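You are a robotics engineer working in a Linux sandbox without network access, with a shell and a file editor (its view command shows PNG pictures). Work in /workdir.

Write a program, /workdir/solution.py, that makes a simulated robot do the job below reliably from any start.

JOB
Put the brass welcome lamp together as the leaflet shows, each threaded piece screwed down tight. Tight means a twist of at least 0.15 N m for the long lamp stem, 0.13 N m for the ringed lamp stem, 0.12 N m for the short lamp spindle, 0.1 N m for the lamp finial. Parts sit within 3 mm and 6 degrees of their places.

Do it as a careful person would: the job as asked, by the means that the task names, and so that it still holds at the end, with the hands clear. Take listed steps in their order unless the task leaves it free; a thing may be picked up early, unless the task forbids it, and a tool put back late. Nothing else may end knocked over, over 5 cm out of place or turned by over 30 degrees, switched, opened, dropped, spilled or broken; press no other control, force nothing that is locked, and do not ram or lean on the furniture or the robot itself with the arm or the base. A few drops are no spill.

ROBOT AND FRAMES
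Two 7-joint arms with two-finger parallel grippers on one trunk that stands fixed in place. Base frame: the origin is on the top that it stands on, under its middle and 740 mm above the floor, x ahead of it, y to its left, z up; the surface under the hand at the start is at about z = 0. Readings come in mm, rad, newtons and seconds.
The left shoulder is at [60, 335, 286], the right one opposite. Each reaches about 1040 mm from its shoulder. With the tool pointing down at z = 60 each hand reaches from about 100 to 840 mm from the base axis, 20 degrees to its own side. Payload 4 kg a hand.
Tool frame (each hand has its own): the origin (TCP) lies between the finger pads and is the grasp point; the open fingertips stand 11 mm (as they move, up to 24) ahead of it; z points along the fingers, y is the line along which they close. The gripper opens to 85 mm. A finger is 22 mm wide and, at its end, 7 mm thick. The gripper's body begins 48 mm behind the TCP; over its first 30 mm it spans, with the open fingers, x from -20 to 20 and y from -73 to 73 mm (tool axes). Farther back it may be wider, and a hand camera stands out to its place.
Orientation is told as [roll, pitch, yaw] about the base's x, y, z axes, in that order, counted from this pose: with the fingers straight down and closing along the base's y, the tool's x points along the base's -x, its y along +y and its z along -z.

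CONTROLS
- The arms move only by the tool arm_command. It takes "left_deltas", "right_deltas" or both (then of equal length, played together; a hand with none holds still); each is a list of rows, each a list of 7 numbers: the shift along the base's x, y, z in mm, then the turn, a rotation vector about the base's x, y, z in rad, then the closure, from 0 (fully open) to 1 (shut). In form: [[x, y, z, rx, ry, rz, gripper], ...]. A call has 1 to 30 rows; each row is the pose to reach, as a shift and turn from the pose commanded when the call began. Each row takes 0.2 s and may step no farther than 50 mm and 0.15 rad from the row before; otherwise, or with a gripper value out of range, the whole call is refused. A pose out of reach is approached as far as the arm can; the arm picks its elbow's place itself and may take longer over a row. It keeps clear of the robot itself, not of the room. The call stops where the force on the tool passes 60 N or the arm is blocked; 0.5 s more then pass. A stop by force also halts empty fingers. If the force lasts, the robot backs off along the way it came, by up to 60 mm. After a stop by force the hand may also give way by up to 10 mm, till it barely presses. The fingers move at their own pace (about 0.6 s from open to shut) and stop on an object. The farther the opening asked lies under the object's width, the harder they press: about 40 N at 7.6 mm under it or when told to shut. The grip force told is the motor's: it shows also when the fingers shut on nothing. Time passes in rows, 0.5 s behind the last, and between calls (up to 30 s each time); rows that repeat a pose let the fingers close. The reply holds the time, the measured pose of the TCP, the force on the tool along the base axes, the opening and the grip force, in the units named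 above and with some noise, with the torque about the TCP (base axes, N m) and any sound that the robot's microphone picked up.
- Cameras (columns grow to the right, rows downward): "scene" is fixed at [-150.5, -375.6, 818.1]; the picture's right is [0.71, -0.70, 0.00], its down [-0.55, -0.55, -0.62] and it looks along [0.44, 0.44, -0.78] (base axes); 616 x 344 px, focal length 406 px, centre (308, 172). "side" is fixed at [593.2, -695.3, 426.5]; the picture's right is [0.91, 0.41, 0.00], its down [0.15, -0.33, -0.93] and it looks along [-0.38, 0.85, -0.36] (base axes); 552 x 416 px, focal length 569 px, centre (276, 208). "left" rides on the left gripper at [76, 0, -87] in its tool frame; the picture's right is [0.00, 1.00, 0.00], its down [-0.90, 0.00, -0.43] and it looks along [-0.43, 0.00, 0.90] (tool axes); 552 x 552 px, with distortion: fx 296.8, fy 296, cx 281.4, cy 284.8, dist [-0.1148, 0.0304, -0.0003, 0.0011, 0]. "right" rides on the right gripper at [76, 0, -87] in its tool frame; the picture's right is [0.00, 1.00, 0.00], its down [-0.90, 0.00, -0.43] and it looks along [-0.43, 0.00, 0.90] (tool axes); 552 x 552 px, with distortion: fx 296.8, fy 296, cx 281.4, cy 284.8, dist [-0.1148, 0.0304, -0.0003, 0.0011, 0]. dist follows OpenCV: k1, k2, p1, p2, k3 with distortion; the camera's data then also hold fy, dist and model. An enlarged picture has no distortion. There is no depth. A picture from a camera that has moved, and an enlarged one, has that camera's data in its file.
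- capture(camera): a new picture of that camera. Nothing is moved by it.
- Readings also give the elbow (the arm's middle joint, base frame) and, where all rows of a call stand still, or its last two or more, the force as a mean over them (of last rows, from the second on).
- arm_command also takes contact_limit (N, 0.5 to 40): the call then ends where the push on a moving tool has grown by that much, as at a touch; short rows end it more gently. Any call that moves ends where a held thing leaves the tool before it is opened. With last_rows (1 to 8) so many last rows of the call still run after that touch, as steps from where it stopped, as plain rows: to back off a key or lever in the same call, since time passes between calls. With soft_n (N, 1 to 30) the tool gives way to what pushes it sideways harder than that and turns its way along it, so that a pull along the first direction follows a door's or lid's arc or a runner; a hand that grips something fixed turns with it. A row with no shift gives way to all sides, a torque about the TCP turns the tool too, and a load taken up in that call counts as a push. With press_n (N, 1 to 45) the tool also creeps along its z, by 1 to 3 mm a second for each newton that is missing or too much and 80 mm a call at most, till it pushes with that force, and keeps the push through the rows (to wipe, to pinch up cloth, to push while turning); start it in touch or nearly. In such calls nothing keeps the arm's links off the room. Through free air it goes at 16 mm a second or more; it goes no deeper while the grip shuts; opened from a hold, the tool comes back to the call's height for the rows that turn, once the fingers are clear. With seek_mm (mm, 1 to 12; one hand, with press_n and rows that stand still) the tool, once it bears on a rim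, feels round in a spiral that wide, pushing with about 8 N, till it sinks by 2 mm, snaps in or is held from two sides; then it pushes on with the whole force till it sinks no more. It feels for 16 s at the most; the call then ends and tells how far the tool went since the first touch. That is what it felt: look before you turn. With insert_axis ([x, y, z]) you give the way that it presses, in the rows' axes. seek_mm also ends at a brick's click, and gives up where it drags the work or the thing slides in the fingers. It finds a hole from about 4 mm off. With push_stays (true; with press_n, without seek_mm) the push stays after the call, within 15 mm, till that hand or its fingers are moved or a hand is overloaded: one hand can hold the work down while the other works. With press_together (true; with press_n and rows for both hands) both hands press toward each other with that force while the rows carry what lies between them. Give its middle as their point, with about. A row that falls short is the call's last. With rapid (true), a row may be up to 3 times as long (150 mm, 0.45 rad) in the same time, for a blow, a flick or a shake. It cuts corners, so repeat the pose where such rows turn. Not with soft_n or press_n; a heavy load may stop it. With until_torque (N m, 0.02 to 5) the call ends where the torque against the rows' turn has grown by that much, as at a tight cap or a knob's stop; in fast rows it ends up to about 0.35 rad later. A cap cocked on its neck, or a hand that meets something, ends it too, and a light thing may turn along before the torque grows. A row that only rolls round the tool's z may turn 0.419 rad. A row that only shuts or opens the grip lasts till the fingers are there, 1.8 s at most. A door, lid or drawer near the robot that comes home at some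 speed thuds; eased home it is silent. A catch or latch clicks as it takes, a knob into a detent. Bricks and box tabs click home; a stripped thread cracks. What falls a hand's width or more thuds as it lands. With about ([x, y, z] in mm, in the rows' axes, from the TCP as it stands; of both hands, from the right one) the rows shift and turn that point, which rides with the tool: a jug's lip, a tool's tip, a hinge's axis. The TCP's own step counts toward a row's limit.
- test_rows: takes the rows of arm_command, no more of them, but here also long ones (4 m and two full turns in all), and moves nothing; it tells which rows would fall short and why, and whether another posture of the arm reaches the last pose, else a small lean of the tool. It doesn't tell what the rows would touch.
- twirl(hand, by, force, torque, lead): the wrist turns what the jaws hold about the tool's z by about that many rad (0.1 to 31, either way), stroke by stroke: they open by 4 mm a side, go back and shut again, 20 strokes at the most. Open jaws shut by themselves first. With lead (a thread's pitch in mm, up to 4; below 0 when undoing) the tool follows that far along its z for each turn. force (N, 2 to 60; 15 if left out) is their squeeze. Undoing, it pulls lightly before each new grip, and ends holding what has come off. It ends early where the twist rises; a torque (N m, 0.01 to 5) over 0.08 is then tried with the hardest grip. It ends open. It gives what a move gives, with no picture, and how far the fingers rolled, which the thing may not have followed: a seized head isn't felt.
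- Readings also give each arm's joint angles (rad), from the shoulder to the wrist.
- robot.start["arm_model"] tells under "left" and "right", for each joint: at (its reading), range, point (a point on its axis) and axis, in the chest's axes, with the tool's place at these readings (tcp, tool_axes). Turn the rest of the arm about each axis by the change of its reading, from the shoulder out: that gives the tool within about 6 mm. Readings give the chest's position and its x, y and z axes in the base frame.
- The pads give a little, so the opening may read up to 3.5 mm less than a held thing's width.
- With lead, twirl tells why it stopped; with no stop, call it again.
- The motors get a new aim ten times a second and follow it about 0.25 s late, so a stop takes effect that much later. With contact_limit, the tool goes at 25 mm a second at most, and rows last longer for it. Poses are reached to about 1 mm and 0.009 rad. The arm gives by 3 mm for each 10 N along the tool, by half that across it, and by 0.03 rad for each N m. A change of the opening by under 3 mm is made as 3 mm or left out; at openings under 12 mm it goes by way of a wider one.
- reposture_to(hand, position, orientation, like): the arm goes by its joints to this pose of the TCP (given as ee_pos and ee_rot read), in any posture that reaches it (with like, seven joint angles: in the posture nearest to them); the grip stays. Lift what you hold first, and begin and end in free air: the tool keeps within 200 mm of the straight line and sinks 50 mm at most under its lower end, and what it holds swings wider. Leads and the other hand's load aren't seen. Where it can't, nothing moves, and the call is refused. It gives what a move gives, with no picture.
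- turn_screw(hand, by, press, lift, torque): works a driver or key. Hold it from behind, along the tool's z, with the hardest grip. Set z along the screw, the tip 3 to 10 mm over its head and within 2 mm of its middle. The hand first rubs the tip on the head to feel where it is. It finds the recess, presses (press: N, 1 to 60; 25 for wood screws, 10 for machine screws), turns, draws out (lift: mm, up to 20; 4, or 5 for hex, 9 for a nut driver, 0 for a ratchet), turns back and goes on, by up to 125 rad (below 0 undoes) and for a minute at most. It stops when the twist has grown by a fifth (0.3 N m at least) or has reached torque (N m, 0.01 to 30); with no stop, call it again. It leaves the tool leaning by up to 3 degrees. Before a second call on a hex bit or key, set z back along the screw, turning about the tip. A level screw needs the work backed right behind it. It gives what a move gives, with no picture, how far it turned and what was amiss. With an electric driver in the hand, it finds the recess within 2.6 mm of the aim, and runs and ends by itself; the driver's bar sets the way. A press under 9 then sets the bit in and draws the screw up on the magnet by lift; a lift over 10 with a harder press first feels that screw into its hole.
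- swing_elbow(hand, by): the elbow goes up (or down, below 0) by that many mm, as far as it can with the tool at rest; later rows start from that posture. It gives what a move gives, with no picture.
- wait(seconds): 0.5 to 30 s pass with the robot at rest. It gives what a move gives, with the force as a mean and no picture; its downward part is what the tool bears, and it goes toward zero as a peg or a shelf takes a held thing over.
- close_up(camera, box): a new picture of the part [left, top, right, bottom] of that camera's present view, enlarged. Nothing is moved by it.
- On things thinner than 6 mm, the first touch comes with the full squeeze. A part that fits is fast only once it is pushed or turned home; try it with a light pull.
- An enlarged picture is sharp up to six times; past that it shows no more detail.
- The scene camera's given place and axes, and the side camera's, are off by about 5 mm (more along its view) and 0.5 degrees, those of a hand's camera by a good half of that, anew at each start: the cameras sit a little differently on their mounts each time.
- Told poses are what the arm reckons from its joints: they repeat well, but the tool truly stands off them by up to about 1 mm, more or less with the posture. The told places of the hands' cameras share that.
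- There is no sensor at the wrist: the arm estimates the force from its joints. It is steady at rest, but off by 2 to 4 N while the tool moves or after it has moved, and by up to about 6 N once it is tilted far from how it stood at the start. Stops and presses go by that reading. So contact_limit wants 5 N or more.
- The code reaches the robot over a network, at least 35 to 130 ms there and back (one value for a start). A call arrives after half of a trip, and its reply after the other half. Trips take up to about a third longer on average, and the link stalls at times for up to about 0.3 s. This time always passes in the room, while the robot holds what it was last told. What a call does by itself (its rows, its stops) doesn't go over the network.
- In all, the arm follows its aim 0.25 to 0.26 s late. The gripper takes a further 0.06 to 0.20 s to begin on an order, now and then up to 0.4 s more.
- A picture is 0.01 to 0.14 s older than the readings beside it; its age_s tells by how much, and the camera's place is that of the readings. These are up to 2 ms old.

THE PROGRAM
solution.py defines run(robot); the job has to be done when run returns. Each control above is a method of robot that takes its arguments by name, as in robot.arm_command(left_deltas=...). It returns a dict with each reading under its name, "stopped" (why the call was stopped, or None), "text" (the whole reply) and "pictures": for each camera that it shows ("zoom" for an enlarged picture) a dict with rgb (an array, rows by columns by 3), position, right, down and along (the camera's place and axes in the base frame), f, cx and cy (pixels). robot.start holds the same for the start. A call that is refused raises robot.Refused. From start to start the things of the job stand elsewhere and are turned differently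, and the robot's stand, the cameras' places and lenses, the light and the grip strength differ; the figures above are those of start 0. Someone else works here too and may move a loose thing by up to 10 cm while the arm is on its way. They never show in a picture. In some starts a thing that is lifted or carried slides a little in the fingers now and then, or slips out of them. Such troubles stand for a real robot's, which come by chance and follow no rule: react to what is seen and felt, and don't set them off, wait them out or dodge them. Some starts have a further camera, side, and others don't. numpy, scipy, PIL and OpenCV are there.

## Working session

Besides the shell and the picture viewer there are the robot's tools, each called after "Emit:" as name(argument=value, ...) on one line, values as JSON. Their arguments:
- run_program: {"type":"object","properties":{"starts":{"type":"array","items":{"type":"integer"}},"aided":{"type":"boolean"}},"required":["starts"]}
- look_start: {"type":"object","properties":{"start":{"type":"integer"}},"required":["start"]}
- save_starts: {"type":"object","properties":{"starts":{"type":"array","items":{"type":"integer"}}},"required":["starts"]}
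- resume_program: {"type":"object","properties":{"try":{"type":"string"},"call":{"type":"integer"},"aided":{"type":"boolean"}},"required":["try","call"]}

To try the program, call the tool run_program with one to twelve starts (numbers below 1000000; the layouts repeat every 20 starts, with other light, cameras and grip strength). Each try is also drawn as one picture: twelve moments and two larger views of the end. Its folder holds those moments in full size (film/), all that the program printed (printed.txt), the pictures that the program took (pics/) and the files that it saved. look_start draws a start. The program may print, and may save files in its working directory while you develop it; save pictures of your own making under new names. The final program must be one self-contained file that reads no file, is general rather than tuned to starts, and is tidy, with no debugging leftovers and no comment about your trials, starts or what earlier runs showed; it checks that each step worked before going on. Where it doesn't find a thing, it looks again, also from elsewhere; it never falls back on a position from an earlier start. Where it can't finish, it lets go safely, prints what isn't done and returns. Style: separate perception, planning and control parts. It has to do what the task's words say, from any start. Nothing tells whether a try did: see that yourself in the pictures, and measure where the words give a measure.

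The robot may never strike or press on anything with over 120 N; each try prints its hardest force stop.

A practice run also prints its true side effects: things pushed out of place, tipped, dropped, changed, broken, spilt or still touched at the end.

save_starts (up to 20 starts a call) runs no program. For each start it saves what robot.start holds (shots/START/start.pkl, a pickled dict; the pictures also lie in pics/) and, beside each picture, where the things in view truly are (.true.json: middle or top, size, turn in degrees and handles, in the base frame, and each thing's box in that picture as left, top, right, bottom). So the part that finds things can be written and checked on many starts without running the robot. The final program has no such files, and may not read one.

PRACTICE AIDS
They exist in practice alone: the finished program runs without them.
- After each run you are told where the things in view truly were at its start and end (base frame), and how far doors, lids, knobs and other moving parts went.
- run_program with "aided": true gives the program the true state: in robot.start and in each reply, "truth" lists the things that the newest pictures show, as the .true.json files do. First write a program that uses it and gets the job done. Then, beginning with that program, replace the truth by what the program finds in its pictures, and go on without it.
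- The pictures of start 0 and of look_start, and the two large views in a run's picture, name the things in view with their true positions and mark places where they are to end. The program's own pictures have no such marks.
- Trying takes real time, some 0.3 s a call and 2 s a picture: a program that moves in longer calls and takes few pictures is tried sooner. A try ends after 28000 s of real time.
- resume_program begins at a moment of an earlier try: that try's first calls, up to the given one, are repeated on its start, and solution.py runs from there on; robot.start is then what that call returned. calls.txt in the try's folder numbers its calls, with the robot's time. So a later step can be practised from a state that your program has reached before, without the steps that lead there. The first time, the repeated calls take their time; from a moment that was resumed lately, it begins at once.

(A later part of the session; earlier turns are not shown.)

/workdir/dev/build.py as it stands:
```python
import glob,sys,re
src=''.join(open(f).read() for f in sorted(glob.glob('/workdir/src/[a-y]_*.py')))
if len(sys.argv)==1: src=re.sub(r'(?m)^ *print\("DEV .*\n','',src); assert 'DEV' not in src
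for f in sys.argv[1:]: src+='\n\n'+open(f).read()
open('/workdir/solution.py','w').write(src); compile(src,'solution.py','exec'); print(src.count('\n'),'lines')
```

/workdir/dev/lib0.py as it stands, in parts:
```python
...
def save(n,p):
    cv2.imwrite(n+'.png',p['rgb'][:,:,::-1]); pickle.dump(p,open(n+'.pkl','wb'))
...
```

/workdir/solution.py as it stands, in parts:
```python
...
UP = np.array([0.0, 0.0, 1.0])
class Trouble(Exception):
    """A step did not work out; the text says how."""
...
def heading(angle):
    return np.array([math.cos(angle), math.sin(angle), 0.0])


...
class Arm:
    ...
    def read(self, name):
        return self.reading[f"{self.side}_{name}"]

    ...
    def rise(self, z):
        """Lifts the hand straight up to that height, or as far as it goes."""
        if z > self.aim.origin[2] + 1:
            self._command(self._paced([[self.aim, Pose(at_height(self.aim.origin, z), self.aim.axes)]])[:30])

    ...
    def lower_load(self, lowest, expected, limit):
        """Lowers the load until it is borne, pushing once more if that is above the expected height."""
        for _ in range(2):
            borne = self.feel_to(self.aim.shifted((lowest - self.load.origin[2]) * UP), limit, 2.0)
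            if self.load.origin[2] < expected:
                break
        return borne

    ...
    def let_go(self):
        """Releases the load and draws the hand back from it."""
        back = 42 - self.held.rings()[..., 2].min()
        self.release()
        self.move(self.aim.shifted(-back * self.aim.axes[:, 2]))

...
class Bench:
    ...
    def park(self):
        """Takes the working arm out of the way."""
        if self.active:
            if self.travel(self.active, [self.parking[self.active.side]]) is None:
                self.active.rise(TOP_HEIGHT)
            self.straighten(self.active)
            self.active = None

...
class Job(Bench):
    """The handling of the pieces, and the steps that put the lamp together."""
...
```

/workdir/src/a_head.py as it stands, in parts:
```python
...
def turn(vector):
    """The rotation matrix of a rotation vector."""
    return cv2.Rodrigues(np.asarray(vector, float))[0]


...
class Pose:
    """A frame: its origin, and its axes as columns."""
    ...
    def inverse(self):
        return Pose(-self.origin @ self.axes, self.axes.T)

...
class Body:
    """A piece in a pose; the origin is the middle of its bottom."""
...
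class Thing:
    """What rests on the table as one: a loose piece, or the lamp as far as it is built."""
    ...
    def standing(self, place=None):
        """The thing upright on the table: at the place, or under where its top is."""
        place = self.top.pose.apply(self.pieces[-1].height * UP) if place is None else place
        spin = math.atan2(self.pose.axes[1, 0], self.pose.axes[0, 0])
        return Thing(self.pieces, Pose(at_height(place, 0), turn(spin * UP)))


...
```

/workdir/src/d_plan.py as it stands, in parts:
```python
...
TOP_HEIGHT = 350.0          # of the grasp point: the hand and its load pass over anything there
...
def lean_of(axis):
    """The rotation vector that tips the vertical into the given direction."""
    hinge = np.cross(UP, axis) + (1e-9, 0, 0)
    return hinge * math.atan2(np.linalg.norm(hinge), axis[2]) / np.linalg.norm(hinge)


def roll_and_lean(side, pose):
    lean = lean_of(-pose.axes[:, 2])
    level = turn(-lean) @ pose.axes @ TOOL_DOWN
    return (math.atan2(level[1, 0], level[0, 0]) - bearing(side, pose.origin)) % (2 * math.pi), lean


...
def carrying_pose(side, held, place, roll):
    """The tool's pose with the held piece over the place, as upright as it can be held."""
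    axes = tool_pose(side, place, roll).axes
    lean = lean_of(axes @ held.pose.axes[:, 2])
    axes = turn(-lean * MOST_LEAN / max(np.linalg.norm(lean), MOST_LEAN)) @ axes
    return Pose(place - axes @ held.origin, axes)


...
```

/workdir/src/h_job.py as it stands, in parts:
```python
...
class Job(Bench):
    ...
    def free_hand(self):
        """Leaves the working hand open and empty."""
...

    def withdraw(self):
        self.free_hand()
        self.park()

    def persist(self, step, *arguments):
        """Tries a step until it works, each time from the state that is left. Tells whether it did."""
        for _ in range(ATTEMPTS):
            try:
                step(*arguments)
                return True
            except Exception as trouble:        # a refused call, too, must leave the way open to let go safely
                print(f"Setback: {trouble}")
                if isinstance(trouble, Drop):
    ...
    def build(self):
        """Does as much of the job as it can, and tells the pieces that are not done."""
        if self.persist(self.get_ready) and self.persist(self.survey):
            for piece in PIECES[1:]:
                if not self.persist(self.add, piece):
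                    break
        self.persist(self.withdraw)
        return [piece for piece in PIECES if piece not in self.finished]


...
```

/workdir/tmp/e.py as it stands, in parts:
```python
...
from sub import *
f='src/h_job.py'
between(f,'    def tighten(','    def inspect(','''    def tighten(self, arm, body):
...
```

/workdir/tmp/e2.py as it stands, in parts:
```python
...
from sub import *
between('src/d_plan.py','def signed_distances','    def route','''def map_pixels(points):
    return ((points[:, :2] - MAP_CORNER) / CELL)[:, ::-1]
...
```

Emit:
run_program(starts=[84,85,86,87,88,89,90,91,92,93,94,95])

```text
start 84: the program ran to its end; ended at 1231 s after 508 calls; force stops 0; side effects: none; picture: runs/032_start84/film.png
truly, at the start (base frame, mm): lamp foot middle [219.0, 105.0, 30.0], turned 52.0 degrees; lamp drip dish middle [262.0, 372.0, 8.0], turned 43.0 degrees; wide lamp collar middle [286.0, -176.0, 6.0], turned -59.0 degrees; lamp oil bowl middle [451.0, -15.0, 12.0], turned 87.0 degrees; small lamp collar middle [407.0, 358.0, 6.0], turned 99.0 degrees; long lamp stem middle [419.0, -163.0, 40.0], turned -76.0 degrees; ringed lamp stem middle [492.0, 284.0, 40.0], turned -62.0 degrees; short lamp spindle middle [208.0, 250.0, 25.0], turned -147.0 degrees; lamp finial middle [371.0, 92.0, 24.0], turned 109.0 degrees; lamp leaflet middle [665.0, 110.0, 133.0], turned -90.0 degrees
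truly, at the end (base frame, mm): lamp foot middle [219.0, 106.0, 30.0], turned 53.0 degrees; lamp drip dish middle [218.0, 107.0, 43.0], turned -27.0 degrees; wide lamp collar middle [219.0, 107.0, 116.0], turned -53.0 degrees; lamp oil bowl middle [225.0, 106.0, 181.0], turned 77.0 degrees; small lamp collar middle [219.0, 107.0, 227.0], turned 45.0 degrees; long lamp stem middle [219.0, 106.0, 91.0], turned -88.0 degrees; ringed lamp stem middle [219.0, 106.0, 162.0], turned -169.0 degrees; short lamp spindle middle [219.0, 106.0, 217.0], turned 131.0 degrees; lamp finial middle [219.0, 106.0, 256.0], turned 53.0 degrees; switch module middle [270.0, -410.0, 17.0], turned -90.0 degrees; switch module middle [270.0, -340.0, 17.0], turned -90.0 degrees; pilot light module middle [360.0, -410.0, 16.0], turned -90.0 degrees; switch module middle [270.0, -480.0, 17.0], turned -90.0 degrees; bell push module middle [360.0, -340.0, 17.0], turned -90.0 degrees; fuse holder module middle [360.0, -480.0, 18.0], turned -90.0 degrees; cover frame middle [455.0, -410.0, 4.0], turned -90.0 degrees
The lamp is put together.

start 85: the program ran to its end; ended at 1199 s after 463 calls; force stops 0; side effects: none; picture: runs/032_start85/film.png
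truly, at the start (base frame, mm): lamp foot middle [331.0, 178.0, 30.0], turned 116.0 degrees; lamp drip dish middle [145.0, 78.0, 8.0], turned 104.0 degrees; wide lamp collar middle [148.0, -114.0, 6.0], turned -148.0 degrees; lamp oil bowl middle [433.0, -127.0, 12.0], turned -87.0 degrees; small lamp collar middle [460.0, 172.0, 6.0], turned 84.0 degrees; long lamp stem middle [401.0, 54.0, 40.0], turned 80.0 degrees; ringed lamp stem middle [472.0, 85.0, 40.0], turned 159.0 degrees; short lamp spindle middle [354.0, 351.0, 25.0], turned -156.0 degrees; lamp finial middle [281.0, 39.0, 24.0], turned -103.0 degrees; bell push module middle [360.0, -290.0, 17.0], turned -90.0 degrees; lamp leaflet middle [658.0, 177.0, 133.0], turned -87.0 degrees; switch module middle [270.0, -290.0, 17.0], turned -90.0 degrees; pilot light module middle [360.0, -360.0, 16.0], turned -90.0 degrees; switch module middle [270.0, -360.0, 17.0], turned -90.0 degrees
truly, at the end (base frame, mm): lamp foot middle [330.0, 178.0, 30.0], turned 112.0 degrees; lamp drip dish middle [330.0, 179.0, 43.0], turned 88.0 degrees; wide lamp collar middle [330.0, 179.0, 116.0], turned -104.0 degrees; lamp oil bowl middle [325.0, 177.0, 181.0], turned -72.0 degrees; small lamp collar middle [329.0, 178.0, 227.0], turned 85.0 degrees; long lamp stem middle [330.0, 178.0, 91.0], turned 73.0 degrees; ringed lamp stem middle [330.0, 178.0, 162.0], turned 148.0 degrees; short lamp spindle middle [330.0, 178.0, 217.0], turned 142.0 degrees; lamp finial middle [330.0, 178.0, 256.0], turned -102.0 degrees; switch module middle [270.0, -430.0, 17.0], turned -90.0 degrees; switch module middle [270.0, -360.0, 17.0], turned -90.0 degrees; fuse holder module middle [360.0, -430.0, 18.0], turned -90.0 degrees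; pilot light module middle [360.0, -360.0, 16.0], turned -90.0 degrees; switch module middle [270.0, -290.0, 17.0], turned -90.0 degrees; bell push module middle [360.0, -290.0, 17.0], turned -90.0 degrees; switchboard box middle [350.0, -595.0, 20.0], turned -90.0 degrees
The lamp is put together.

start 86: the program ran to its end; ended at 1235 s after 483 calls; force stops 0; side effects: none; picture: runs/032_start86/film.png
truly, at the start (base frame, mm): lamp foot middle [250.0, -18.0, 30.0], turned 84.0 degrees; lamp drip dish middle [262.0, 159.0, 8.0], turned -40.0 degrees; wide lamp collar middle [474.0, -9.0, 6.0], turned 97.0 degrees; lamp oil bowl middle [259.0, -197.0, 12.0], turned 92.0 degrees; small lamp collar middle [366.0, 42.0, 6.0], turned -5.0 degrees; long lamp stem middle [102.0, -3.0, 40.0], turned -150.0 degrees; ringed lamp stem middle [467.0, -124.0, 40.0], turned 67.0 degrees; short lamp spindle middle [420.0, 286.0, 25.0], turned 83.0 degrees; lamp finial middle [360.0, -74.0, 24.0], turned 71.0 degrees; lamp leaflet middle [650.0, -2.0, 133.0], turned -91.0 degrees; bell push module middle [360.0, -390.0, 17.0], turned -90.0 degrees; switch module middle [270.0, -390.0, 17.0], turned -90.0 degrees; pilot light module middle [360.0, -460.0, 16.0], turned -90.0 degrees; cover frame middle [455.0, -460.0, 4.0], turned -90.0 degrees; switch module middle [270.0, -460.0, 17.0], turned -90.0 degrees
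truly, at the end (base frame, mm): lamp foot middle [249.0, -18.0, 30.0], turned 83.0 degrees; lamp drip dish middle [249.0, -18.0, 43.0], turned -43.0 degrees; wide lamp collar middle [249.0, -18.0, 116.0], turned 19.0 degrees; lamp oil bowl middle [254.0, -16.0, 181.0], turned 120.0 degrees; small lamp collar middle [249.0, -18.0, 227.0], turned -49.0 degrees; long lamp stem middle [249.0, -18.0, 91.0], turned -143.0 degrees; ringed lamp stem middle [249.0, -18.0, 162.0], turned 44.0 degrees; short lamp spindle middle [249.0, -18.0, 217.0], turned -8.0 degrees; lamp finial middle [249.0, -18.0, 256.0], turned 33.0 degrees; switch module middle [270.0, -390.0, 17.0], turned -90.0 degrees; switch module middle [270.0, -460.0, 17.0], turned -90.0 degrees; bell push module middle [360.0, -390.0, 17.0], turned -90.0 degrees; pilot light module middle [360.0, -460.0, 16.0], turned -90.0 degrees; switch module middle [270.0, -530.0, 17.0], turned -90.0 degrees; fuse holder module middle [360.0, -530.0, 18.0], turned -90.0 degrees; cover frame middle [455.0, -460.0, 4.0], turned -90.0 degrees
Setback: the lamp drip dish is not where it was
The lamp is put together.

start 87: the program ran to its end; ended at 1248 s after 510 calls; force stops 0; side effects: none; picture: runs/032_start87/film.png
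truly, at the start (base frame, mm): lamp foot middle [335.0, -144.0, 30.0], turned -103.0 degrees; lamp drip dish middle [185.0, 93.0, 8.0], turned -7.0 degrees; wide lamp collar middle [237.0, -273.0, 6.0], turned 173.0 degrees; lamp oil bowl middle [360.0, -325.0, 12.0], turned -173.0 degrees; small lamp collar middle [389.0, 9.0, 6.0], turned -108.0 degrees; long lamp stem middle [223.0, -50.0, 40.0], turned 30.0 degrees; ringed lamp stem middle [318.0, 100.0, 40.0], turned -25.0 degrees; short lamp spindle middle [329.0, -26.0, 25.0], turned 136.0 degrees; lamp finial middle [413.0, 181.0, 24.0], turned -89.0 degrees; lamp leaflet middle [597.0, -78.0, 133.0], turned -94.0 degrees; bell push module middle [310.0, -440.0, 17.0], turned -90.0 degrees; cover frame middle [405.0, -510.0, 4.0], turned -90.0 degrees; pilot light module middle [310.0, -510.0, 16.0], turned -90.0 degrees; switch module middle [220.0, -440.0, 17.0], turned -90.0 degrees
truly, at the end (base frame, mm): lamp foot middle [335.0, -144.0, 30.0], turned -103.0 degrees; lamp drip dish middle [335.0, -143.0, 43.0], turned -48.0 degrees; wide lamp collar middle [335.0, -144.0, 116.0], turned 124.0 degrees; lamp oil bowl middle [331.0, -140.0, 181.0], turned -139.0 degrees; small lamp collar middle [335.0, -144.0, 227.0], turned -121.0 degrees; long lamp stem middle [335.0, -144.0, 91.0], turned -13.0 degrees; ringed lamp stem middle [335.0, -144.0, 162.0], turned -66.0 degrees; short lamp spindle middle [335.0, -144.0, 217.0], turned 82.0 degrees; lamp finial middle [335.0, -144.0, 256.0], turned -148.0 degrees; bell push module middle [310.0, -440.0, 17.0], turned -90.0 degrees; switch module middle [220.0, -440.0, 17.0], turned -90.0 degrees; pilot light module middle [310.0, -510.0, 16.0], turned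 -90.0 degrees; switch module middle [220.0, -510.0, 17.0], turned -90.0 degrees; fuse holder module middle [310.0, -580.0, 18.0], turned -90.0 degrees; cover frame middle [405.0, -510.0, 4.0], turned -90.0 degrees; switch module middle [220.0, -580.0, 17.0], turned -90.0 degrees
Setback: the wide lamp collar is not where it was
Setback: the wide lamp collar was out of reach
The lamp is put together.

start 88: the program ran to its end; ended at 1317 s after 493 calls; force stops 0; side effects: none; picture: runs/032_start88/film.png
truly, at the start (base frame, mm): lamp foot middle [215.0, -82.0, 30.0], turned -92.0 degrees; lamp drip dish middle [231.0, 170.0, 8.0], turned 123.0 degrees; wide lamp collar middle [154.0, -193.0, 6.0], turned 105.0 degrees; lamp oil bowl middle [300.0, -234.0, 12.0], turned 132.0 degrees; small lamp collar middle [391.0, -61.0, 6.0], turned 104.0 degrees; long lamp stem middle [80.0, -99.0, 40.0], turned -144.0 degrees; ringed lamp stem middle [228.0, 23.0, 40.0], turned -149.0 degrees; short lamp spindle middle [277.0, 34.0, 25.0], turned 90.0 degrees; lamp finial middle [352.0, -10.0, 24.0], turned 97.0 degrees; lamp leaflet middle [536.0, -91.0, 133.0], turned -89.0 degrees; bell push module middle [260.0, -490.0, 17.0], turned -90.0 degrees; cover frame middle [355.0, -560.0, 4.0], turned -90.0 degrees; pilot light module middle [260.0, -560.0, 16.0], turned -90.0 degrees; switch module middle [170.0, -490.0, 17.0], turned -90.0 degrees; fuse holder module middle [260.0, -630.0, 18.0], turned -90.0 degrees; switch module middle [170.0, -560.0, 17.0], turned -90.0 degrees
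truly, at the end (base frame, mm): lamp foot middle [215.0, -82.0, 30.0], turned -93.0 degrees; lamp drip dish middle [215.0, -81.0, 43.0], turned 75.0 degrees; wide lamp collar middle [216.0, -82.0, 116.0], turned 122.0 degrees; lamp oil bowl middle [217.0, -87.0, 181.0], turned 12.0 degrees; small lamp collar middle [216.0, -82.0, 227.0], turned 73.0 degrees; long lamp stem middle [215.0, -82.0, 91.0], turned -143.0 degrees; ringed lamp stem middle [215.0, -82.0, 162.0], turned -108.0 degrees; short lamp spindle middle [215.0, -82.0, 217.0], turned -32.0 degrees; lamp finial middle [215.0, -82.0, 256.0], turned 169.0 degrees; bell push module middle [260.0, -490.0, 17.0], turned -90.0 degrees; switch module middle [170.0, -490.0, 17.0], turned -90.0 degrees; pilot light module middle [260.0, -560.0, 16.0], turned -90.0 degrees; switch module middle [170.0, -560.0, 17.0], turned -90.0 degrees; cover frame middle [355.0, -560.0, 4.0], turned -90.0 degrees; fuse holder module middle [260.0, -630.0, 18.0], turned -90.0 degrees
Setback: the lamp finial is not where it was
The lamp is put together.

start 89: the program ran to its end; ended at 1253 s after 507 calls; force stops 0; side effects: none; picture: runs/032_start89/film.png
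truly, at the start (base frame, mm): lamp foot middle [322.0, 63.0, 30.0], turned -159.0 degrees; lamp drip dish middle [260.0, 358.0, 8.0], turned 53.0 degrees; wide lamp collar middle [255.0, -111.0, 6.0], turned -98.0 degrees; lamp oil bowl middle [422.0, -104.0, 12.0], turned 23.0 degrees; small lamp collar middle [469.0, 225.0, 6.0], turned -128.0 degrees; long lamp stem middle [511.0, 20.0, 40.0], turned -3.0 degrees; ringed lamp stem middle [378.0, 244.0, 40.0], turned 19.0 degrees; short lamp spindle middle [457.0, 368.0, 25.0], turned 177.0 degrees; lamp finial middle [454.0, 23.0, 24.0], turned -103.0 degrees; lamp leaflet middle [657.0, -14.0, 133.0], turned -88.0 degrees; bell push module middle [360.0, -340.0, 17.0], turned -90.0 degrees; switch module middle [270.0, -340.0, 17.0], turned -90.0 degrees
truly, at the end (base frame, mm): lamp foot middle [323.0, 64.0, 30.0], turned -162.0 degrees; lamp drip dish middle [324.0, 64.0, 43.0], turned 5.0 degrees; wide lamp collar middle [323.0, 64.0, 116.0], turned -84.0 degrees; lamp oil bowl middle [324.0, 59.0, 181.0], turned 21.0 degrees; small lamp collar middle [324.0, 64.0, 227.0], turned -158.0 degrees; long lamp stem middle [323.0, 64.0, 91.0], turned 131.0 degrees; ringed lamp stem middle [323.0, 64.0, 162.0], turned -27.0 degrees; short lamp spindle middle [323.0, 64.0, 217.0], turned 100.0 degrees; lamp finial middle [323.0, 64.0, 256.0], turned -139.0 degrees; switch module middle [270.0, -410.0, 17.0], turned -90.0 degrees; switch module middle [270.0, -340.0, 17.0], turned -90.0 degrees; pilot light module middle [360.0, -410.0, 16.0], turned -90.0 degrees; switch module middle [270.0, -480.0, 17.0], turned -90.0 degrees; bell push module middle [360.0, -340.0, 17.0], turned -90.0 degrees; fuse holder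 module middle [360.0, -480.0, 18.0], turned -90.0 degrees; cover frame middle [455.0, -410.0, 4.0], turned -90.0 degrees
Setback: the ringed lamp stem has slipped out of the hand
The lamp is put together.

start 90: the program ran to its end; ended at 1234 s after 492 calls; force stops 0; side effects: none; picture: runs/032_start90/film.png
truly, at the start (base frame, mm): lamp foot middle [355.0, -147.0, 30.0], turned -14.0 degrees; lamp drip dish middle [294.0, 110.0, 8.0], turned -15.0 degrees; wide lamp collar middle [302.0, -304.0, 6.0], turned 122.0 degrees; lamp oil bowl middle [428.0, -314.0, 12.0], turned -95.0 degrees; small lamp collar middle [216.0, -133.0, 6.0], turned -175.0 degrees; long lamp stem middle [406.0, 32.0, 40.0], turned -96.0 degrees; ringed lamp stem middle [136.0, 218.0, 40.0], turned 104.0 degrees; short lamp spindle middle [522.0, 129.0, 25.0], turned -85.0 degrees; lamp finial middle [267.0, -26.0, 24.0], turned -101.0 degrees; cover frame middle [455.0, -560.0, 4.0], turned -90.0 degrees; lamp leaflet middle [660.0, -104.0, 133.0], turned -91.0 degrees; bell push module middle [360.0, -490.0, 17.0], turned -90.0 degrees; pilot light module middle [360.0, -560.0, 16.0], turned -90.0 degrees; fuse holder module middle [360.0, -630.0, 18.0], turned -90.0 degrees; switch module middle [270.0, -490.0, 17.0], turned -90.0 degrees; switch module middle [270.0, -560.0, 17.0], turned -90.0 degrees
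truly, at the end (base frame, mm): lamp foot middle [355.0, -147.0, 30.0], turned -15.0 degrees; lamp drip dish middle [355.0, -146.0, 43.0], turned -44.0 degrees; wide lamp collar middle [356.0, -146.0, 116.0], turned 153.0 degrees; lamp oil bowl middle [351.0, -150.0, 181.0], turned -63.0 degrees; small lamp collar middle [356.0, -147.0, 227.0], turned -143.0 degrees; long lamp stem middle [355.0, -147.0, 91.0], turned -129.0 degrees; ringed lamp stem middle [355.0, -147.0, 162.0], turned 132.0 degrees; short lamp spindle middle [355.0, -147.0, 217.0], turned 166.0 degrees; lamp finial middle [355.0, -147.0, 256.0], turned -91.0 degrees; switch module middle [270.0, -490.0, 17.0], turned -90.0 degrees; bell push module middle [360.0, -490.0, 17.0], turned -90.0 degrees; switch module middle [270.0, -560.0, 17.0], turned -90.0 degrees; pilot light module middle [360.0, -560.0, 16.0], turned -90.0 degrees; switch module middle [270.0, -630.0, 17.0], turned -90.0 degrees
The lamp is put together.

start 91: the program ran to its end; ended at 1226 s after 510 calls; force stops 0; side effects: none; picture: runs/032_start91/film.png
truly, at the start (base frame, mm): lamp foot middle [348.0, 44.0, 30.0], turned -80.0 degrees; lamp drip dish middle [174.0, -9.0, 8.0], turned 146.0 degrees; wide lamp collar middle [265.0, -205.0, 6.0], turned 16.0 degrees; lamp oil bowl middle [434.0, -201.0, 12.0], turned -49.0 degrees; small lamp collar middle [244.0, 189.0, 6.0], turned 160.0 degrees; long lamp stem middle [383.0, 179.0, 40.0], turned 38.0 degrees; ringed lamp stem middle [93.0, 118.0, 40.0], turned -103.0 degrees; short lamp spindle middle [361.0, 333.0, 25.0], turned 73.0 degrees; lamp finial middle [455.0, -94.0, 24.0], turned -63.0 degrees; lamp leaflet middle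 [655.0, 20.0, 133.0], turned -89.0 degrees; bell push module middle [360.0, -390.0, 17.0], turned -90.0 degrees; cover frame middle [455.0, -460.0, 4.0], turned -90.0 degrees; pilot light module middle [360.0, -460.0, 16.0], turned -90.0 degrees; switch module middle [270.0, -390.0, 17.0], turned -90.0 degrees; switch module middle [270.0, -460.0, 17.0], turned -90.0 degrees; fuse holder module middle [360.0, -530.0, 18.0], turned -90.0 degrees
truly, at the end (base frame, mm): lamp foot middle [347.0, 44.0, 30.0], turned -90.0 degrees; lamp drip dish middle [347.0, 45.0, 43.0], turned 144.0 degrees; wide lamp collar middle [348.0, 44.0, 116.0], turned 1.0 degrees; lamp oil bowl middle [345.0, 39.0, 181.0], turned -11.0 degrees; small lamp collar middle [346.0, 44.0, 227.0], turned 137.0 degrees; long lamp stem middle [347.0, 44.0, 91.0], turned -41.0 degrees; ringed lamp stem middle [347.0, 44.0, 162.0], turned -159.0 degrees; short lamp spindle middle [347.0, 44.0, 217.0], turned -1.0 degrees; lamp finial middle [347.0, 44.0, 256.0], turned -73.0 degrees; switch module middle [270.0, -390.0, 17.0], turned -90.0 degrees; switch module middle [270.0, -460.0, 17.0], turned -90.0 degrees; bell push module middle [360.0, -390.0, 17.0], turned -90.0 degrees; pilot light module middle [360.0, -460.0, 16.0], turned -90.0 degrees; switch module middle [270.0, -530.0, 17.0], turned -90.0 degrees; fuse holder module middle [360.0, -530.0, 18.0], turned -90.0 degrees; cover frame middle [455.0, -460.0, 4.0], turned -90.0 degrees
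Setback: the lamp drip dish is not where it was
Setback: the long lamp stem has slipped out of the hand
The lamp is put together.

start 92: the program ran to its end; ended at 1207 s after 461 calls; force stops 0; side effects: none; picture: runs/032_start92/film.png
truly, at the start (base frame, mm): lamp foot middle [311.0, -159.0, 30.0], turned 20.0 degrees; lamp drip dish middle [217.0, 214.0, 8.0], turned -106.0 degrees; wide lamp collar middle [186.0, -19.0, 6.0], turned -158.0 degrees; lamp oil bowl middle [474.0, 261.0, 12.0], turned 43.0 degrees; small lamp collar middle [349.0, 127.0, 6.0], turned 3.0 degrees; long lamp stem middle [295.0, 11.0, 40.0], turned -167.0 degrees; ringed lamp stem middle [356.0, 430.0, 40.0], turned 159.0 degrees; short lamp spindle middle [369.0, 301.0, 25.0], turned -77.0 degrees; lamp finial middle [464.0, 74.0, 24.0], turned -24.0 degrees; bell push module middle [360.0, -340.0, 17.0], turned -90.0 degrees; lamp leaflet middle [669.0, 75.0, 133.0], turned -90.0 degrees; switch module middle [270.0, -340.0, 17.0], turned -90.0 degrees; pilot light module middle [360.0, -410.0, 16.0], turned -90.0 degrees; cover frame middle [455.0, -410.0, 4.0], turned -90.0 degrees; switch module middle [270.0, -410.0, 17.0], turned -90.0 degrees; fuse holder module middle [360.0, -480.0, 18.0], turned -90.0 degrees
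truly, at the end (base frame, mm): lamp foot middle [311.0, -159.0, 30.0], turned 20.0 degrees; lamp drip dish middle [312.0, -159.0, 43.0], turned -148.0 degrees; wide lamp collar middle [311.0, -159.0, 116.0], turned 160.0 degrees; lamp oil bowl middle [311.0, -164.0, 181.0], turned -9.0 degrees; small lamp collar middle [312.0, -159.0, 227.0], turned -30.0 degrees; long lamp stem middle [311.0, -159.0, 91.0], turned 148.0 degrees; ringed lamp stem middle [311.0, -159.0, 162.0], turned 60.0 degrees; short lamp spindle middle [311.0, -159.0, 217.0], turned -169.0 degrees; lamp finial middle [311.0, -159.0, 256.0], turned -91.0 degrees; switch module middle [270.0, -410.0, 17.0], turned -90.0 degrees; switch module middle [270.0, -340.0, 17.0], turned -90.0 degrees; pilot light module middle [360.0, -410.0, 16.0], turned -90.0 degrees; switch module middle [270.0, -480.0, 17.0], turned -90.0 degrees; bell push module middle [360.0, -340.0, 17.0], turned -90.0 degrees; fuse holder module middle [360.0, -480.0, 18.0], turned -90.0 degrees; cover frame middle [455.0, -410.0, 4.0], turned -90.0 degrees
The lamp is put together.

start 93: the program ran to its end; ended at 1354 s after 582 calls; force stops 0; side effects: none; picture: runs/032_start93/film.png
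truly, at the start (base frame, mm): lamp foot middle [204.0, 141.0, 30.0], turned -100.0 degrees; lamp drip dish middle [89.0, -159.0, 8.0], turned -155.0 degrees; wide lamp collar middle [190.0, -242.0, 6.0], turned 21.0 degrees; lamp oil bowl middle [389.0, -176.0, 12.0], turned 86.0 degrees; small lamp collar middle [336.0, 60.0, 6.0], turned 55.0 degrees; long lamp stem middle [423.0, 27.0, 40.0], turned 24.0 degrees; ringed lamp stem middle [256.0, 38.0, 40.0], turned -145.0 degrees; short lamp spindle middle [91.0, 86.0, 25.0], turned -109.0 degrees; lamp finial middle [235.0, -65.0, 24.0], turned 176.0 degrees; lamp leaflet middle [449.0, 204.0, 133.0], turned -46.0 degrees; bell push module middle [530.0, -304.0, 17.0], turned -45.0 degrees; switch module middle [467.0, -368.0, 17.0], turned -45.0 degrees; pilot light module middle [580.0, -354.0, 16.0], turned -45.0 degrees; switch module middle [516.0, -417.0, 17.0], turned -45.0 degrees; cover frame middle [647.0, -286.0, 4.0], turned -45.0 degrees; fuse holder module middle [629.0, -403.0, 18.0], turned -45.0 degrees
truly, at the end (base frame, mm): lamp foot middle [203.0, 141.0, 30.0], turned -101.0 degrees; lamp drip dish middle [204.0, 141.0, 43.0], turned -68.0 degrees; wide lamp collar middle [204.0, 141.0, 116.0], turned 56.0 degrees; lamp oil bowl middle [209.0, 141.0, 181.0], turned 84.0 degrees; small lamp collar middle [204.0, 141.0, 227.0], turned 39.0 degrees; long lamp stem middle [203.0, 141.0, 91.0], turned 31.0 degrees; ringed lamp stem middle [203.0, 141.0, 162.0], turned -168.0 degrees; short lamp spindle middle [203.0, 141.0, 217.0], turned 130.0 degrees; lamp finial middle [203.0, 141.0, 256.0], turned 158.0 degrees; lamp leaflet middle [449.0, 204.0, 133.0], turned -46.0 degrees; switch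 module middle [467.0, -368.0, 17.0], turned -45.0 degrees; switch module middle [516.0, -417.0, 17.0], turned -45.0 degrees
Setback: the wide lamp collar is not where it was
Setback: the small lamp collar was out of reach
The lamp is put together.

start 94: the program ran to its end; ended at 1190 s after 482 calls; force stops 0; side effects: none; picture: runs/032_start94/film.png
truly, at the start (base frame, mm): lamp foot middle [361.0, 109.0, 30.0], turned 56.0 degrees; lamp drip dish middle [128.0, 172.0, 8.0], turned 22.0 degrees; wide lamp collar middle [237.0, 5.0, 6.0], turned -178.0 degrees; lamp oil bowl middle [416.0, -422.0, 12.0], turned 63.0 degrees; small lamp collar middle [317.0, -26.0, 6.0], turned 46.0 degrees; long lamp stem middle [351.0, -98.0, 40.0], turned 43.0 degrees; ringed lamp stem middle [233.0, -243.0, 40.0], turned 90.0 degrees; short lamp spindle middle [248.0, -164.0, 25.0], turned -110.0 degrees; lamp finial middle [415.0, -258.0, 24.0], turned -109.0 degrees; lamp leaflet middle [594.0, -60.0, 133.0], turned -90.0 degrees; bell push module middle [310.0, -540.0, 17.0], turned -90.0 degrees; cover frame middle [405.0, -610.0, 4.0], turned -90.0 degrees; switch module middle [220.0, -540.0, 17.0], turned -90.0 degrees; pilot light module middle [310.0, -610.0, 16.0], turned -90.0 degrees
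truly, at the end (base frame, mm): lamp foot middle [360.0, 109.0, 30.0], turned 51.0 degrees; lamp drip dish middle [361.0, 109.0, 43.0], turned -3.0 degrees; wide lamp collar middle [361.0, 110.0, 116.0], turned -148.0 degrees; lamp oil bowl middle [365.0, 113.0, 181.0], turned 134.0 degrees; small lamp collar middle [361.0, 109.0, 227.0], turned 163.0 degrees; long lamp stem middle [360.0, 109.0, 91.0], turned 26.0 degrees; ringed lamp stem middle [360.0, 109.0, 162.0], turned -131.0 degrees; short lamp spindle middle [360.0, 109.0, 217.0], turned -131.0 degrees; lamp finial middle [360.0, 109.0, 256.0], turned -94.0 degrees; bell push module middle [310.0, -540.0, 17.0], turned -90.0 degrees; switch module middle [220.0, -540.0, 17.0], turned -90.0 degrees; pilot light module middle [310.0, -610.0, 16.0], turned -90.0 degrees; switch module middle [220.0, -610.0, 17.0], turned -90.0 degrees
Setback: the lamp drip dish has slipped out of the hand
The lamp is put together.

start 95: the program ran to its end; ended at 151 s after 114 calls; force stops 0; side effects: wl bowl is still touched; picture: runs/032_start95/film.png
truly, at the start (base frame, mm): lamp foot middle [184.0, -152.0, 30.0], turned -34.0 degrees; lamp drip dish middle [249.0, 159.0, 8.0], turned 70.0 degrees; wide lamp collar middle [187.0, -304.0, 6.0], turned 106.0 degrees; lamp oil bowl middle [362.0, -334.0, 12.0], turned 85.0 degrees; small lamp collar middle [403.0, -62.0, 6.0], turned -100.0 degrees; long lamp stem middle [233.0, 4.0, 40.0], turned -67.0 degrees; ringed lamp stem middle [361.0, 166.0, 40.0], turned 50.0 degrees; short lamp spindle middle [388.0, 253.0, 25.0], turned -154.0 degrees; lamp finial middle [374.0, -182.0, 24.0], turned 21.0 degrees; lamp leaflet middle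 [588.0, -120.0, 133.0], turned -91.0 degrees; bell push module middle [310.0, -440.0, 17.0], turned -90.0 degrees; cover frame middle [405.0, -510.0, 4.0], turned -90.0 degrees; pilot light module middle [310.0, -510.0, 16.0], turned -90.0 degrees; switch module middle [220.0, -440.0, 17.0], turned -90.0 degrees; fuse holder module middle [310.0, -580.0, 18.0], turned -90.0 degrees; switch module middle [220.0, -510.0, 17.0], turned -90.0 degrees
truly, at the end (base frame, mm): lamp foot middle [184.0, -152.0, 30.0], turned -34.0 degrees; lamp drip dish middle [249.0, 159.0, 8.0], turned 70.0 degrees; wide lamp collar middle [280.0, -220.0, 6.0], turned 111.0 degrees; lamp oil bowl middle [362.0, -333.0, 12.0], turned 85.0 degrees; small lamp collar middle [403.0, -62.0, 6.0], turned -100.0 degrees; long lamp stem middle [233.0, 4.0, 40.0], turned -67.0 degrees; ringed lamp stem middle [361.0, 166.0, 40.0], turned 50.0 degrees; short lamp spindle middle [388.0, 253.0, 25.0], turned -154.0 degrees; lamp finial middle [374.0, -182.0, 24.0], turned 21.0 degrees; bell push module middle [310.0, -440.0, 17.0], turned -90.0 degrees; switch module middle [220.0, -440.0, 17.0], turned -90.0 degrees; pilot light module middle [310.0, -510.0, 16.0], turned -90.0 degrees; cover frame middle [405.0, -510.0, 4.0], turned -90.0 degrees; switch module middle [220.0, -510.0, 17.0], turned -90.0 degrees; fuse holder module middle [310.0, -580.0, 18.0], turned -90.0 degrees; switch module middle [220.0, -580.0, 17.0], turned -90.0 degrees
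solution.py:782: RuntimeWarning: invalid value encountered in divide
  return hinge * math.atan2(np.linalg.norm(hinge), axis[2]) / np.linalg.norm(hinge)
Setback: cannot convert float NaN to integer
Setback: cannot convert float NaN to integer
Setback: cannot convert float NaN to integer
Setback: cannot convert float NaN to integer
Setback: cannot convert float NaN to integer
Setback: cannot convert float NaN to integer
Setback: cannot convert float NaN to integer
Setback: cannot convert float NaN to integer
Setback: cannot convert float NaN to integer
Setback: cannot convert float NaN to integer
Setback: cannot convert float NaN to integer
Setback: cannot convert float NaN to integer
Setback: cannot convert float NaN to integer
Setback: cannot convert float NaN to integer
Setback: cannot convert float NaN to integer
Setback: cannot convert float NaN to integer
Setback: cannot convert float NaN to integer
Setback: cannot convert float NaN to integer
Setback: cannot convert float NaN to integer
Setback: cannot convert float NaN to integer
Not done: lamp drip dish, long lamp stem, wide lamp collar, ringed lamp stem, lamp oil bowl, short lamp spindle, small lamp collar, lamp finial
```

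```bash
cd /workdir && python3 - <<'EOF'
import numpy as np, math, solution as S
from scipy.spatial.transform import Rotation
# hand exactly vertical (ee_rot reads [0, 0, yaw]) on an upright piece
bad=0
for yaw in np.linspace(-3,3,50):
    axes=Rotation.from_euler("xyz",[0,0,yaw]).as_matrix()@S.TOOL_DOWN
    tool=S.Pose(np.array([362,-334,31.]),axes)
    held=S.Body(S.BOWL, tool.inverse()@S.Pose(np.array([362,-334,0.])))
    p=S.carrying_pose("right",held,np.array([300,-200,50.]),3.0)
    with np.errstate(all="ignore"):
        bad+=np.isnan(S.roll_and_lean("right",p)[0])
print("NaN cases",bad,"of 50")
EOF
tail -5 runs/032_start95/calls.txt | cut -c1-400
python3 -c "
from PIL import Image
im=Image.open('runs/032_start95/film.png'); print(im.size); im.thumbnail((1000,1000)); im.save('tmp/f95.png')"
```

```text
NaN cases 0 of 50
110 147.2 s arm_command
111 147.2 s close_up
112 148.3 s arm_command
113 149.3 s arm_command
114 150.6 s arm_command
(1280, 1000)
```

View /workdir/tmp/f95.png

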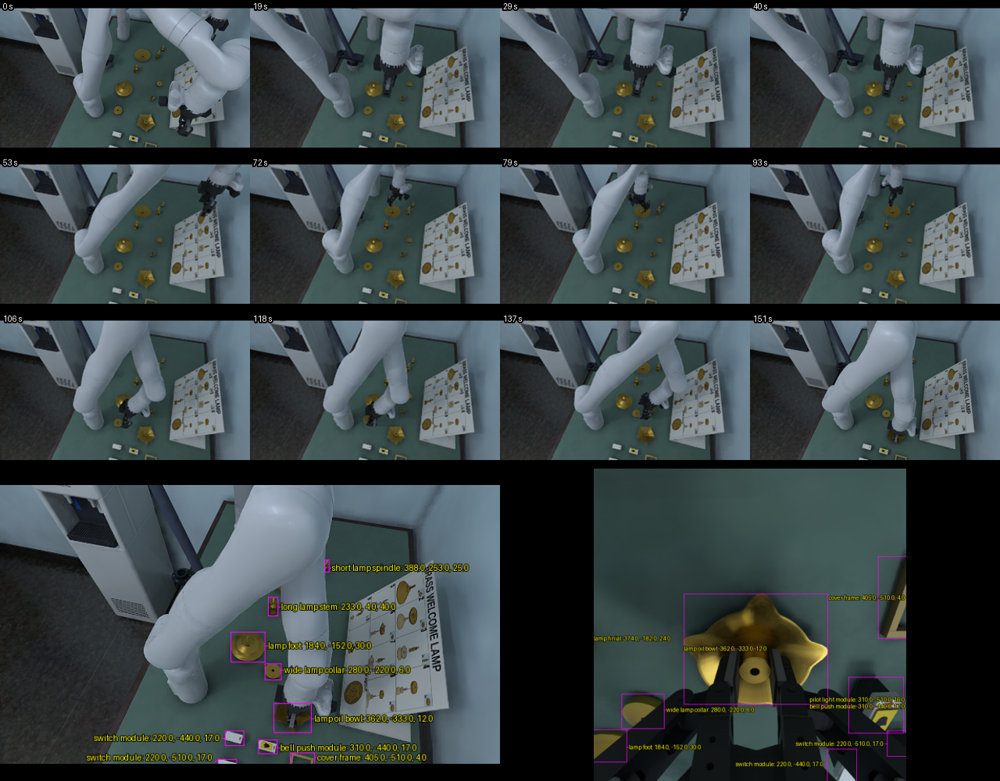

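```bash
cd /workdir && ls runs/032_start95/ && python3 - <<'EOF'
import numpy as np, math, solution as S, warnings
from scipy.spatial.transform import Rotation
rng=np.random.default_rng(0)
for label,tilt in (("level hand",0),("hand off by 1 mrad",0.001)):
    bad=0;N=3000
    for _ in range(N):
        yaw=round(rng.uniform(-3,3),3)
        axes=Rotation.from_euler("xyz",[tilt,0,yaw]).as_matrix()@S.TOOL_DOWN
        tool=S.Pose(np.array([362,-334,31.]),axes)
        body=S.Thing((S.BOWL,),S.Pose(np.array([362,-334,0.]),S.turn(rng.uniform(-1,1)*S.UP))).standing().top
        held=S.Body(S.BOWL, tool.inverse()@body.pose)
        with np.errstate(all="ignore"):
            p=S.carrying_pose("right",held,np.array([rng.uniform(200,400),-200,50.]),rng.uniform(2,4))
            bad+=np.isnan(S.roll_and_lean("right",p)[0])
    print(label,"NaN cases",bad,"of",N)
EOF
ls runs/032_start95/pics | tail -3; cat runs/032_start95/pics/$(ls runs/032_start95/pics | grep json | tail -1) | head -c 900
```

```text
calls.txt
film
film.png
pics
printed.txt
solution.py
level hand NaN cases 934 of 3000
hand off by 1 mrad NaN cases 0 of 3000
126_zoom.png
131_zoom.json
131_zoom.png
{"position": [431.3, -331.5, 117.8], "right": [0.0042, -1.0, 0.0021], "down": [-0.9031, -0.0029, 0.4293], "along": [-0.4293, -0.0037, -0.9031], "f": 536.0, "cx": 271.5, "cy": 205.0, "age_s": 0.042}
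```

```bash
cd /workdir && python3 - <<'EOF'
def sub(p, old, new):
    s=open(p).read(); assert s.count(old)==1, (p, old); open(p,'w').write(s.replace(old,new))
sub('src/d_plan.py','''    hinge = np.cross(UP, axis) + (1e-9, 0, 0)
    return hinge * math.atan2(np.linalg.norm(hinge), axis[2]) / np.linalg.norm(hinge)
''','''    return math.atan2(math.hypot(axis[0], axis[1]), axis[2]) * heading(math.atan2(axis[0], -axis[1]))
''')
sub('src/h_job.py','''    def withdraw(self):
        self.free_hand()
        self.park()
''','''    def withdraw(self):
        self.free_hand()
        self.park()

    def withdraw_upward(self):
        """Sets a load down gently right under the hand, and lifts the hand clear."""
        arm = self.active
        if arm.held:
            arm.lower_load(-15, math.inf, 8.0)
            arm.let_go()
        arm.rise(TOP_HEIGHT)
''')
sub('src/h_job.py','''        self.persist(self.withdraw)
''','''        if not self.persist(self.withdraw):
            self.persist(self.withdraw_upward)
''')
EOF
python3 dev/build.py && python3 - <<'EOF'
import numpy as np, math, solution as S, importlib.util
spec=importlib.util.spec_from_file_location("old","clean_1610.py"); O=importlib.util.module_from_spec(spec)
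import sys; sys.modules["old"]=O; spec.loader.exec_module(O)
from scipy.spatial.transform import Rotation
rng=np.random.default_rng(0)
worst=0
for _ in range(5000):
    a=rng.normal(size=3); a/=np.linalg.norm(a)
    worst=max(worst,np.abs(S.lean_of(a)-O.lean_of(a)).max(), np.abs(S.turn(S.lean_of(a))@S.UP-a).max())
print("worst difference",worst, S.lean_of(S.UP), S.lean_of(-S.UP))
bad=0
for _ in range(3000):
    axes=Rotation.from_euler("xyz",[0,0,round(rng.uniform(-3,3),3)]).as_matrix()@S.TOOL_DOWN
    tool=S.Pose(np.array([362,-334,31.]),axes)
    body=S.Thing((S.BOWL,),S.Pose(np.array([362,-334,0.]),S.turn(rng.uniform(-1,1)*S.UP))).standing().top
    held=S.Body(S.BOWL, tool.inverse()@body.pose)
    roll=rng.uniform(2,4)
    p=S.carrying_pose("right",held,np.array([rng.uniform(200,400),-200,50.]),roll)
    r=S.roll_and_lean("right",p)[0]
    bad+=not abs(r-roll)<1e-6
print("bad",bad)
EOF
grep -n " / " solution.py | grep -v "/ [0-9]" | cut -c1-170
```

```text
1964 lines
worst difference 1.2027063212016742e-07 [-0.  0.  0.] [ 3.14159265 -0.          0.        ]
bad 0
262:BRASS_LEVEL = 0.08          # (red - blue) / sum: brass lies above this, the table and the hands below
305:        flat = np.clip(local[..., :2] / np.maximum(local[..., 2:], 1.0), -2, 2)
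316:        bent = (np.asarray(pixels, float).reshape(-1, 1, 2) - self.centre) / self.focal
320:        return self.pose.origin + rays * ((z - self.pose.origin[2]) / fall)[:, None]
323:        return self.focal[0] / max(self.pose.local(point)[2], 1.0)
361:        self.brassiness = (self.rgb[..., 0] - self.rgb[..., 2]) / (self.rgb.sum(2) + 6)
396:        stride = int(np.clip(round(24 / r), 1, 8))
401:        cosine = (r * outward - upward * (eye[2] - z)) / (outward * distance) if outward * distance else 2
403:            shares = np.linspace(0, 1, int(np.linalg.norm(step) * distance / np.linalg.norm(eye)) + 2)[1:-1, None]
410:    return np.vstack(points), directions / np.linalg.norm(directions, axis=1, keepdims=True)
423:            across = along[:, ::-1] * (1, -1) / np.maximum(np.linalg.norm(along, axis=1, keepdims=True), 1e-9)
447:        best = np.argmax(peaks * strength[:, 1:-1] / (1 + (2 * offsets[3:-3] / span) ** 2), axis=1)
450:        fraction = 0.5 * (after - before) / np.maximum(2 * peak - before - after, 1e-6)
458:        return ((pixels - self.edges) * self.normals).sum(1) / self.scale
495:            trust = 1 / (1 + ((now + slopes @ step) / (0.5 * reach)) ** 2) ** 2
496:            weighted = slopes.T * trust / EDGE_NOISE ** 2
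497:            step = -np.linalg.solve(weighted @ slopes + np.eye(len(values)), weighted @ now + (values - start) / spread)
504:        close.append(outline.found & (np.abs(outline.misses(camera, bodies)) < np.maximum(slack, 1.5 / outline.scale)))
510:    return Fit(values, points / max(visible, 1), points / max(against_table, 1), points, int(close.sum()))
565:    return np.array([moments["m10"], moments["m01"]]) / max(moments["m00"], 1)
575:    return np.count_nonzero(shown & (view.brassiness > BRASS_LEVEL)) / max(np.count_nonzero(shown), 1)
579:    return np.count_nonzero(first & second) / max(np.count_nonzero(first | second), 1)
590:        if not 0.25 < np.count_nonzero(drawn) / np.count_nonzero(patch) < 4 or np.isnan(here).any():
647:    areas = [patch.sum() / view.camera.pixels_per_mm(place) ** 2 for view, patch in zip(views, patches)]
684:        return sum(hits) / (len(hits) + 100)
812:    elbow = math.acos(np.clip((out ** 2 + up ** 2 - UPPER_ARM ** 2 - FOREARM ** 2) / (2 * UPPER_ARM * FOREARM), -1, 1))
854:    efforts = np.cumsum([0] + [max(np.linalg.norm(b.origin - a.origin) / step,
885:    return ((points[:, :2] - MAP_CORNER) / CELL)[:, ::-1]
918:        cells = np.round((points[..., :2] - MAP_CORNER) / CELL).astype(int)
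1114:    axes = turn(-lean * MOST_LEAN / max(np.linalg.norm(lean), MOST_LEAN)) @ axes
1214:        self.aim = Pose(aim.origin + (self.pose.origin - aim.origin) / self.aim_readings,
1215:                        turn(turn_between(aim, self.pose) / self.aim_readings) @ aim.axes)
1223:            long = short * (1 - 2 * math.pi / max(np.linalg.norm(short), 1e-6))
1280:            count = max(1, math.ceil(np.linalg.norm(goal.origin - start) / step))
1281:            poses = [Pose(start + (goal.origin - start) * (k + 1) / count, goal.axes) for k in range(min(count, 30))]
1288:        self.closure = float(np.clip(1 - opening / FULL_OPENING, 0, 1))
1334:        self.closure = float(np.clip(1 - self.opening / FULL_OPENING, 0, 1))
1828:        turns = (body.origin[2] - seat_height(body.piece) + SEAT_SLACK[0]) / body.piece.lead
1829:        for _ in range(math.ceil(2 * math.pi * turns / STROKE)):
```

```bash
cd /workdir && cat dev/build.py && head -40 dev/hooks.py && cat > dev/giveup.py <<'EOF'


def _fail_put_on(self, arm):
    arm.rise(150)
    raise Trouble("forced: cannot put on")


def _fail_put_down(self, *a, **k):
    raise Trouble("forced: cannot put down")


Job.put_on = _fail_put_on
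Job.put_down = _fail_put_down
EOF
python3 dev/build.py dev/giveup.py && tail -15 solution.py
```

```text
import glob,sys,re
src=''.join(open(f).read() for f in sorted(glob.glob('/workdir/src/[a-y]_*.py')))
if len(sys.argv)==1: src=re.sub(r'(?m)^ *print\("DEV .*\n','',src); assert 'DEV' not in src
for f in sys.argv[1:]: src+='\n\n'+open(f).read()
open('/workdir/solution.py','w').write(src); compile(src,'solution.py','exec'); print(src.count('\n'),'lines')
# ---- development hooks (not part of the final program)
import pickle, traceback
np.set_printoptions(suppress=True, linewidth=250)
DEV = {"views": [], "tag": "", "truth": {}, "clock": 0}
_vinit = View.__init__
def _vkeep(self, picture, tool, opening, mount, held=None):
    _vinit(self, picture, tool, opening, mount, held)
    p = {k: v for k, v in picture.items() if k != "rgb"}
    p["png"] = cv2.imencode(".png", picture["rgb"][:, :, ::-1])[1].tobytes()
    job = DEV.get("job")
    DEV["views"].append(dict(picture=p, tool=(tool.origin, tool.axes), opening=opening, mount=(mount.origin, mount.axes), tag=DEV["tag"],
        side=job.active.side if job and job.active else None,
        held=(job.active.held.piece.name, job.active.held.origin, job.active.held.pose.axes) if job and job.active and job.active.held else None,
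        things={k.name: (len(t.pieces), t.place, t.pose.axes) for k, t in job.things.items()} if job else None,
        missing=[k.name for k in job.missing] if job else None))
View.__init__ = _vkeep
class _Robot:
    def __init__(s, r): s.r = r; s.start = r.start; s.Refused = r.Refused
    def __getattr__(s, n):
        def call(**kw):
            if "before" in DEV: kw = DEV["before"](s.r, n, kw) or kw
            try: rep = getattr(s.r, n)(**kw)
            except s.r.Refused as e:
                print(f"   [{DEV['clock']:.0f}] {n} REFUSED {e}"); raise
            for side, sg in SIDES.items():
                if f"{side}_elbow" in rep:
                    e = round(sg * rep[f"{side}_elbow"][1])
                    if e > 425 and e > DEV.get("e" + side, 0) + 10: print(f"   [{DEV['clock']:.0f}] ELBOW {side} {e} {n} {DEV['tag']} at {_r(rep[side + '_ee_pos'], 0)} q {_r(rep[side + '_joint angles'], 2)}")
                    DEV[side] = max(DEV.get(side, 0), e); DEV["e" + side] = e
            DEV["clock"] = rep.get("clock", DEV["clock"])
            for t in rep.get("truth") or []: DEV["truth"][t["name"]] = t
            ex = [l for l in rep["text"].split("\n") if any(w in l for w in ("heard", "leant", "out of reach", "fall short", "left the", "slid")) or (l.startswith("stopped") and "twist" not in l and "contact_limit" not in kw)]
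            if ex: print(f"   [{DEV['clock']:.0f}] {n}: {' | '.join(ex)[:200]}")
            return rep
        return call
def _r(x, n=1): return np.round(np.array(x, float), n).tolist()
def _wrap(name, after=None):
    f = getattr(Job, name)
    def g(self, *a, **k):
        old = DEV["tag"]; DEV["tag"] = old + "/" + name
1985 lines




def _fail_put_on(self, arm):
    arm.rise(150)
    raise Trouble("forced: cannot put on")


def _fail_put_down(self, *a, **k):
    raise Trouble("forced: cannot put down")


Job.put_on = _fail_put_on
Job.put_down = _fail_put_down
```

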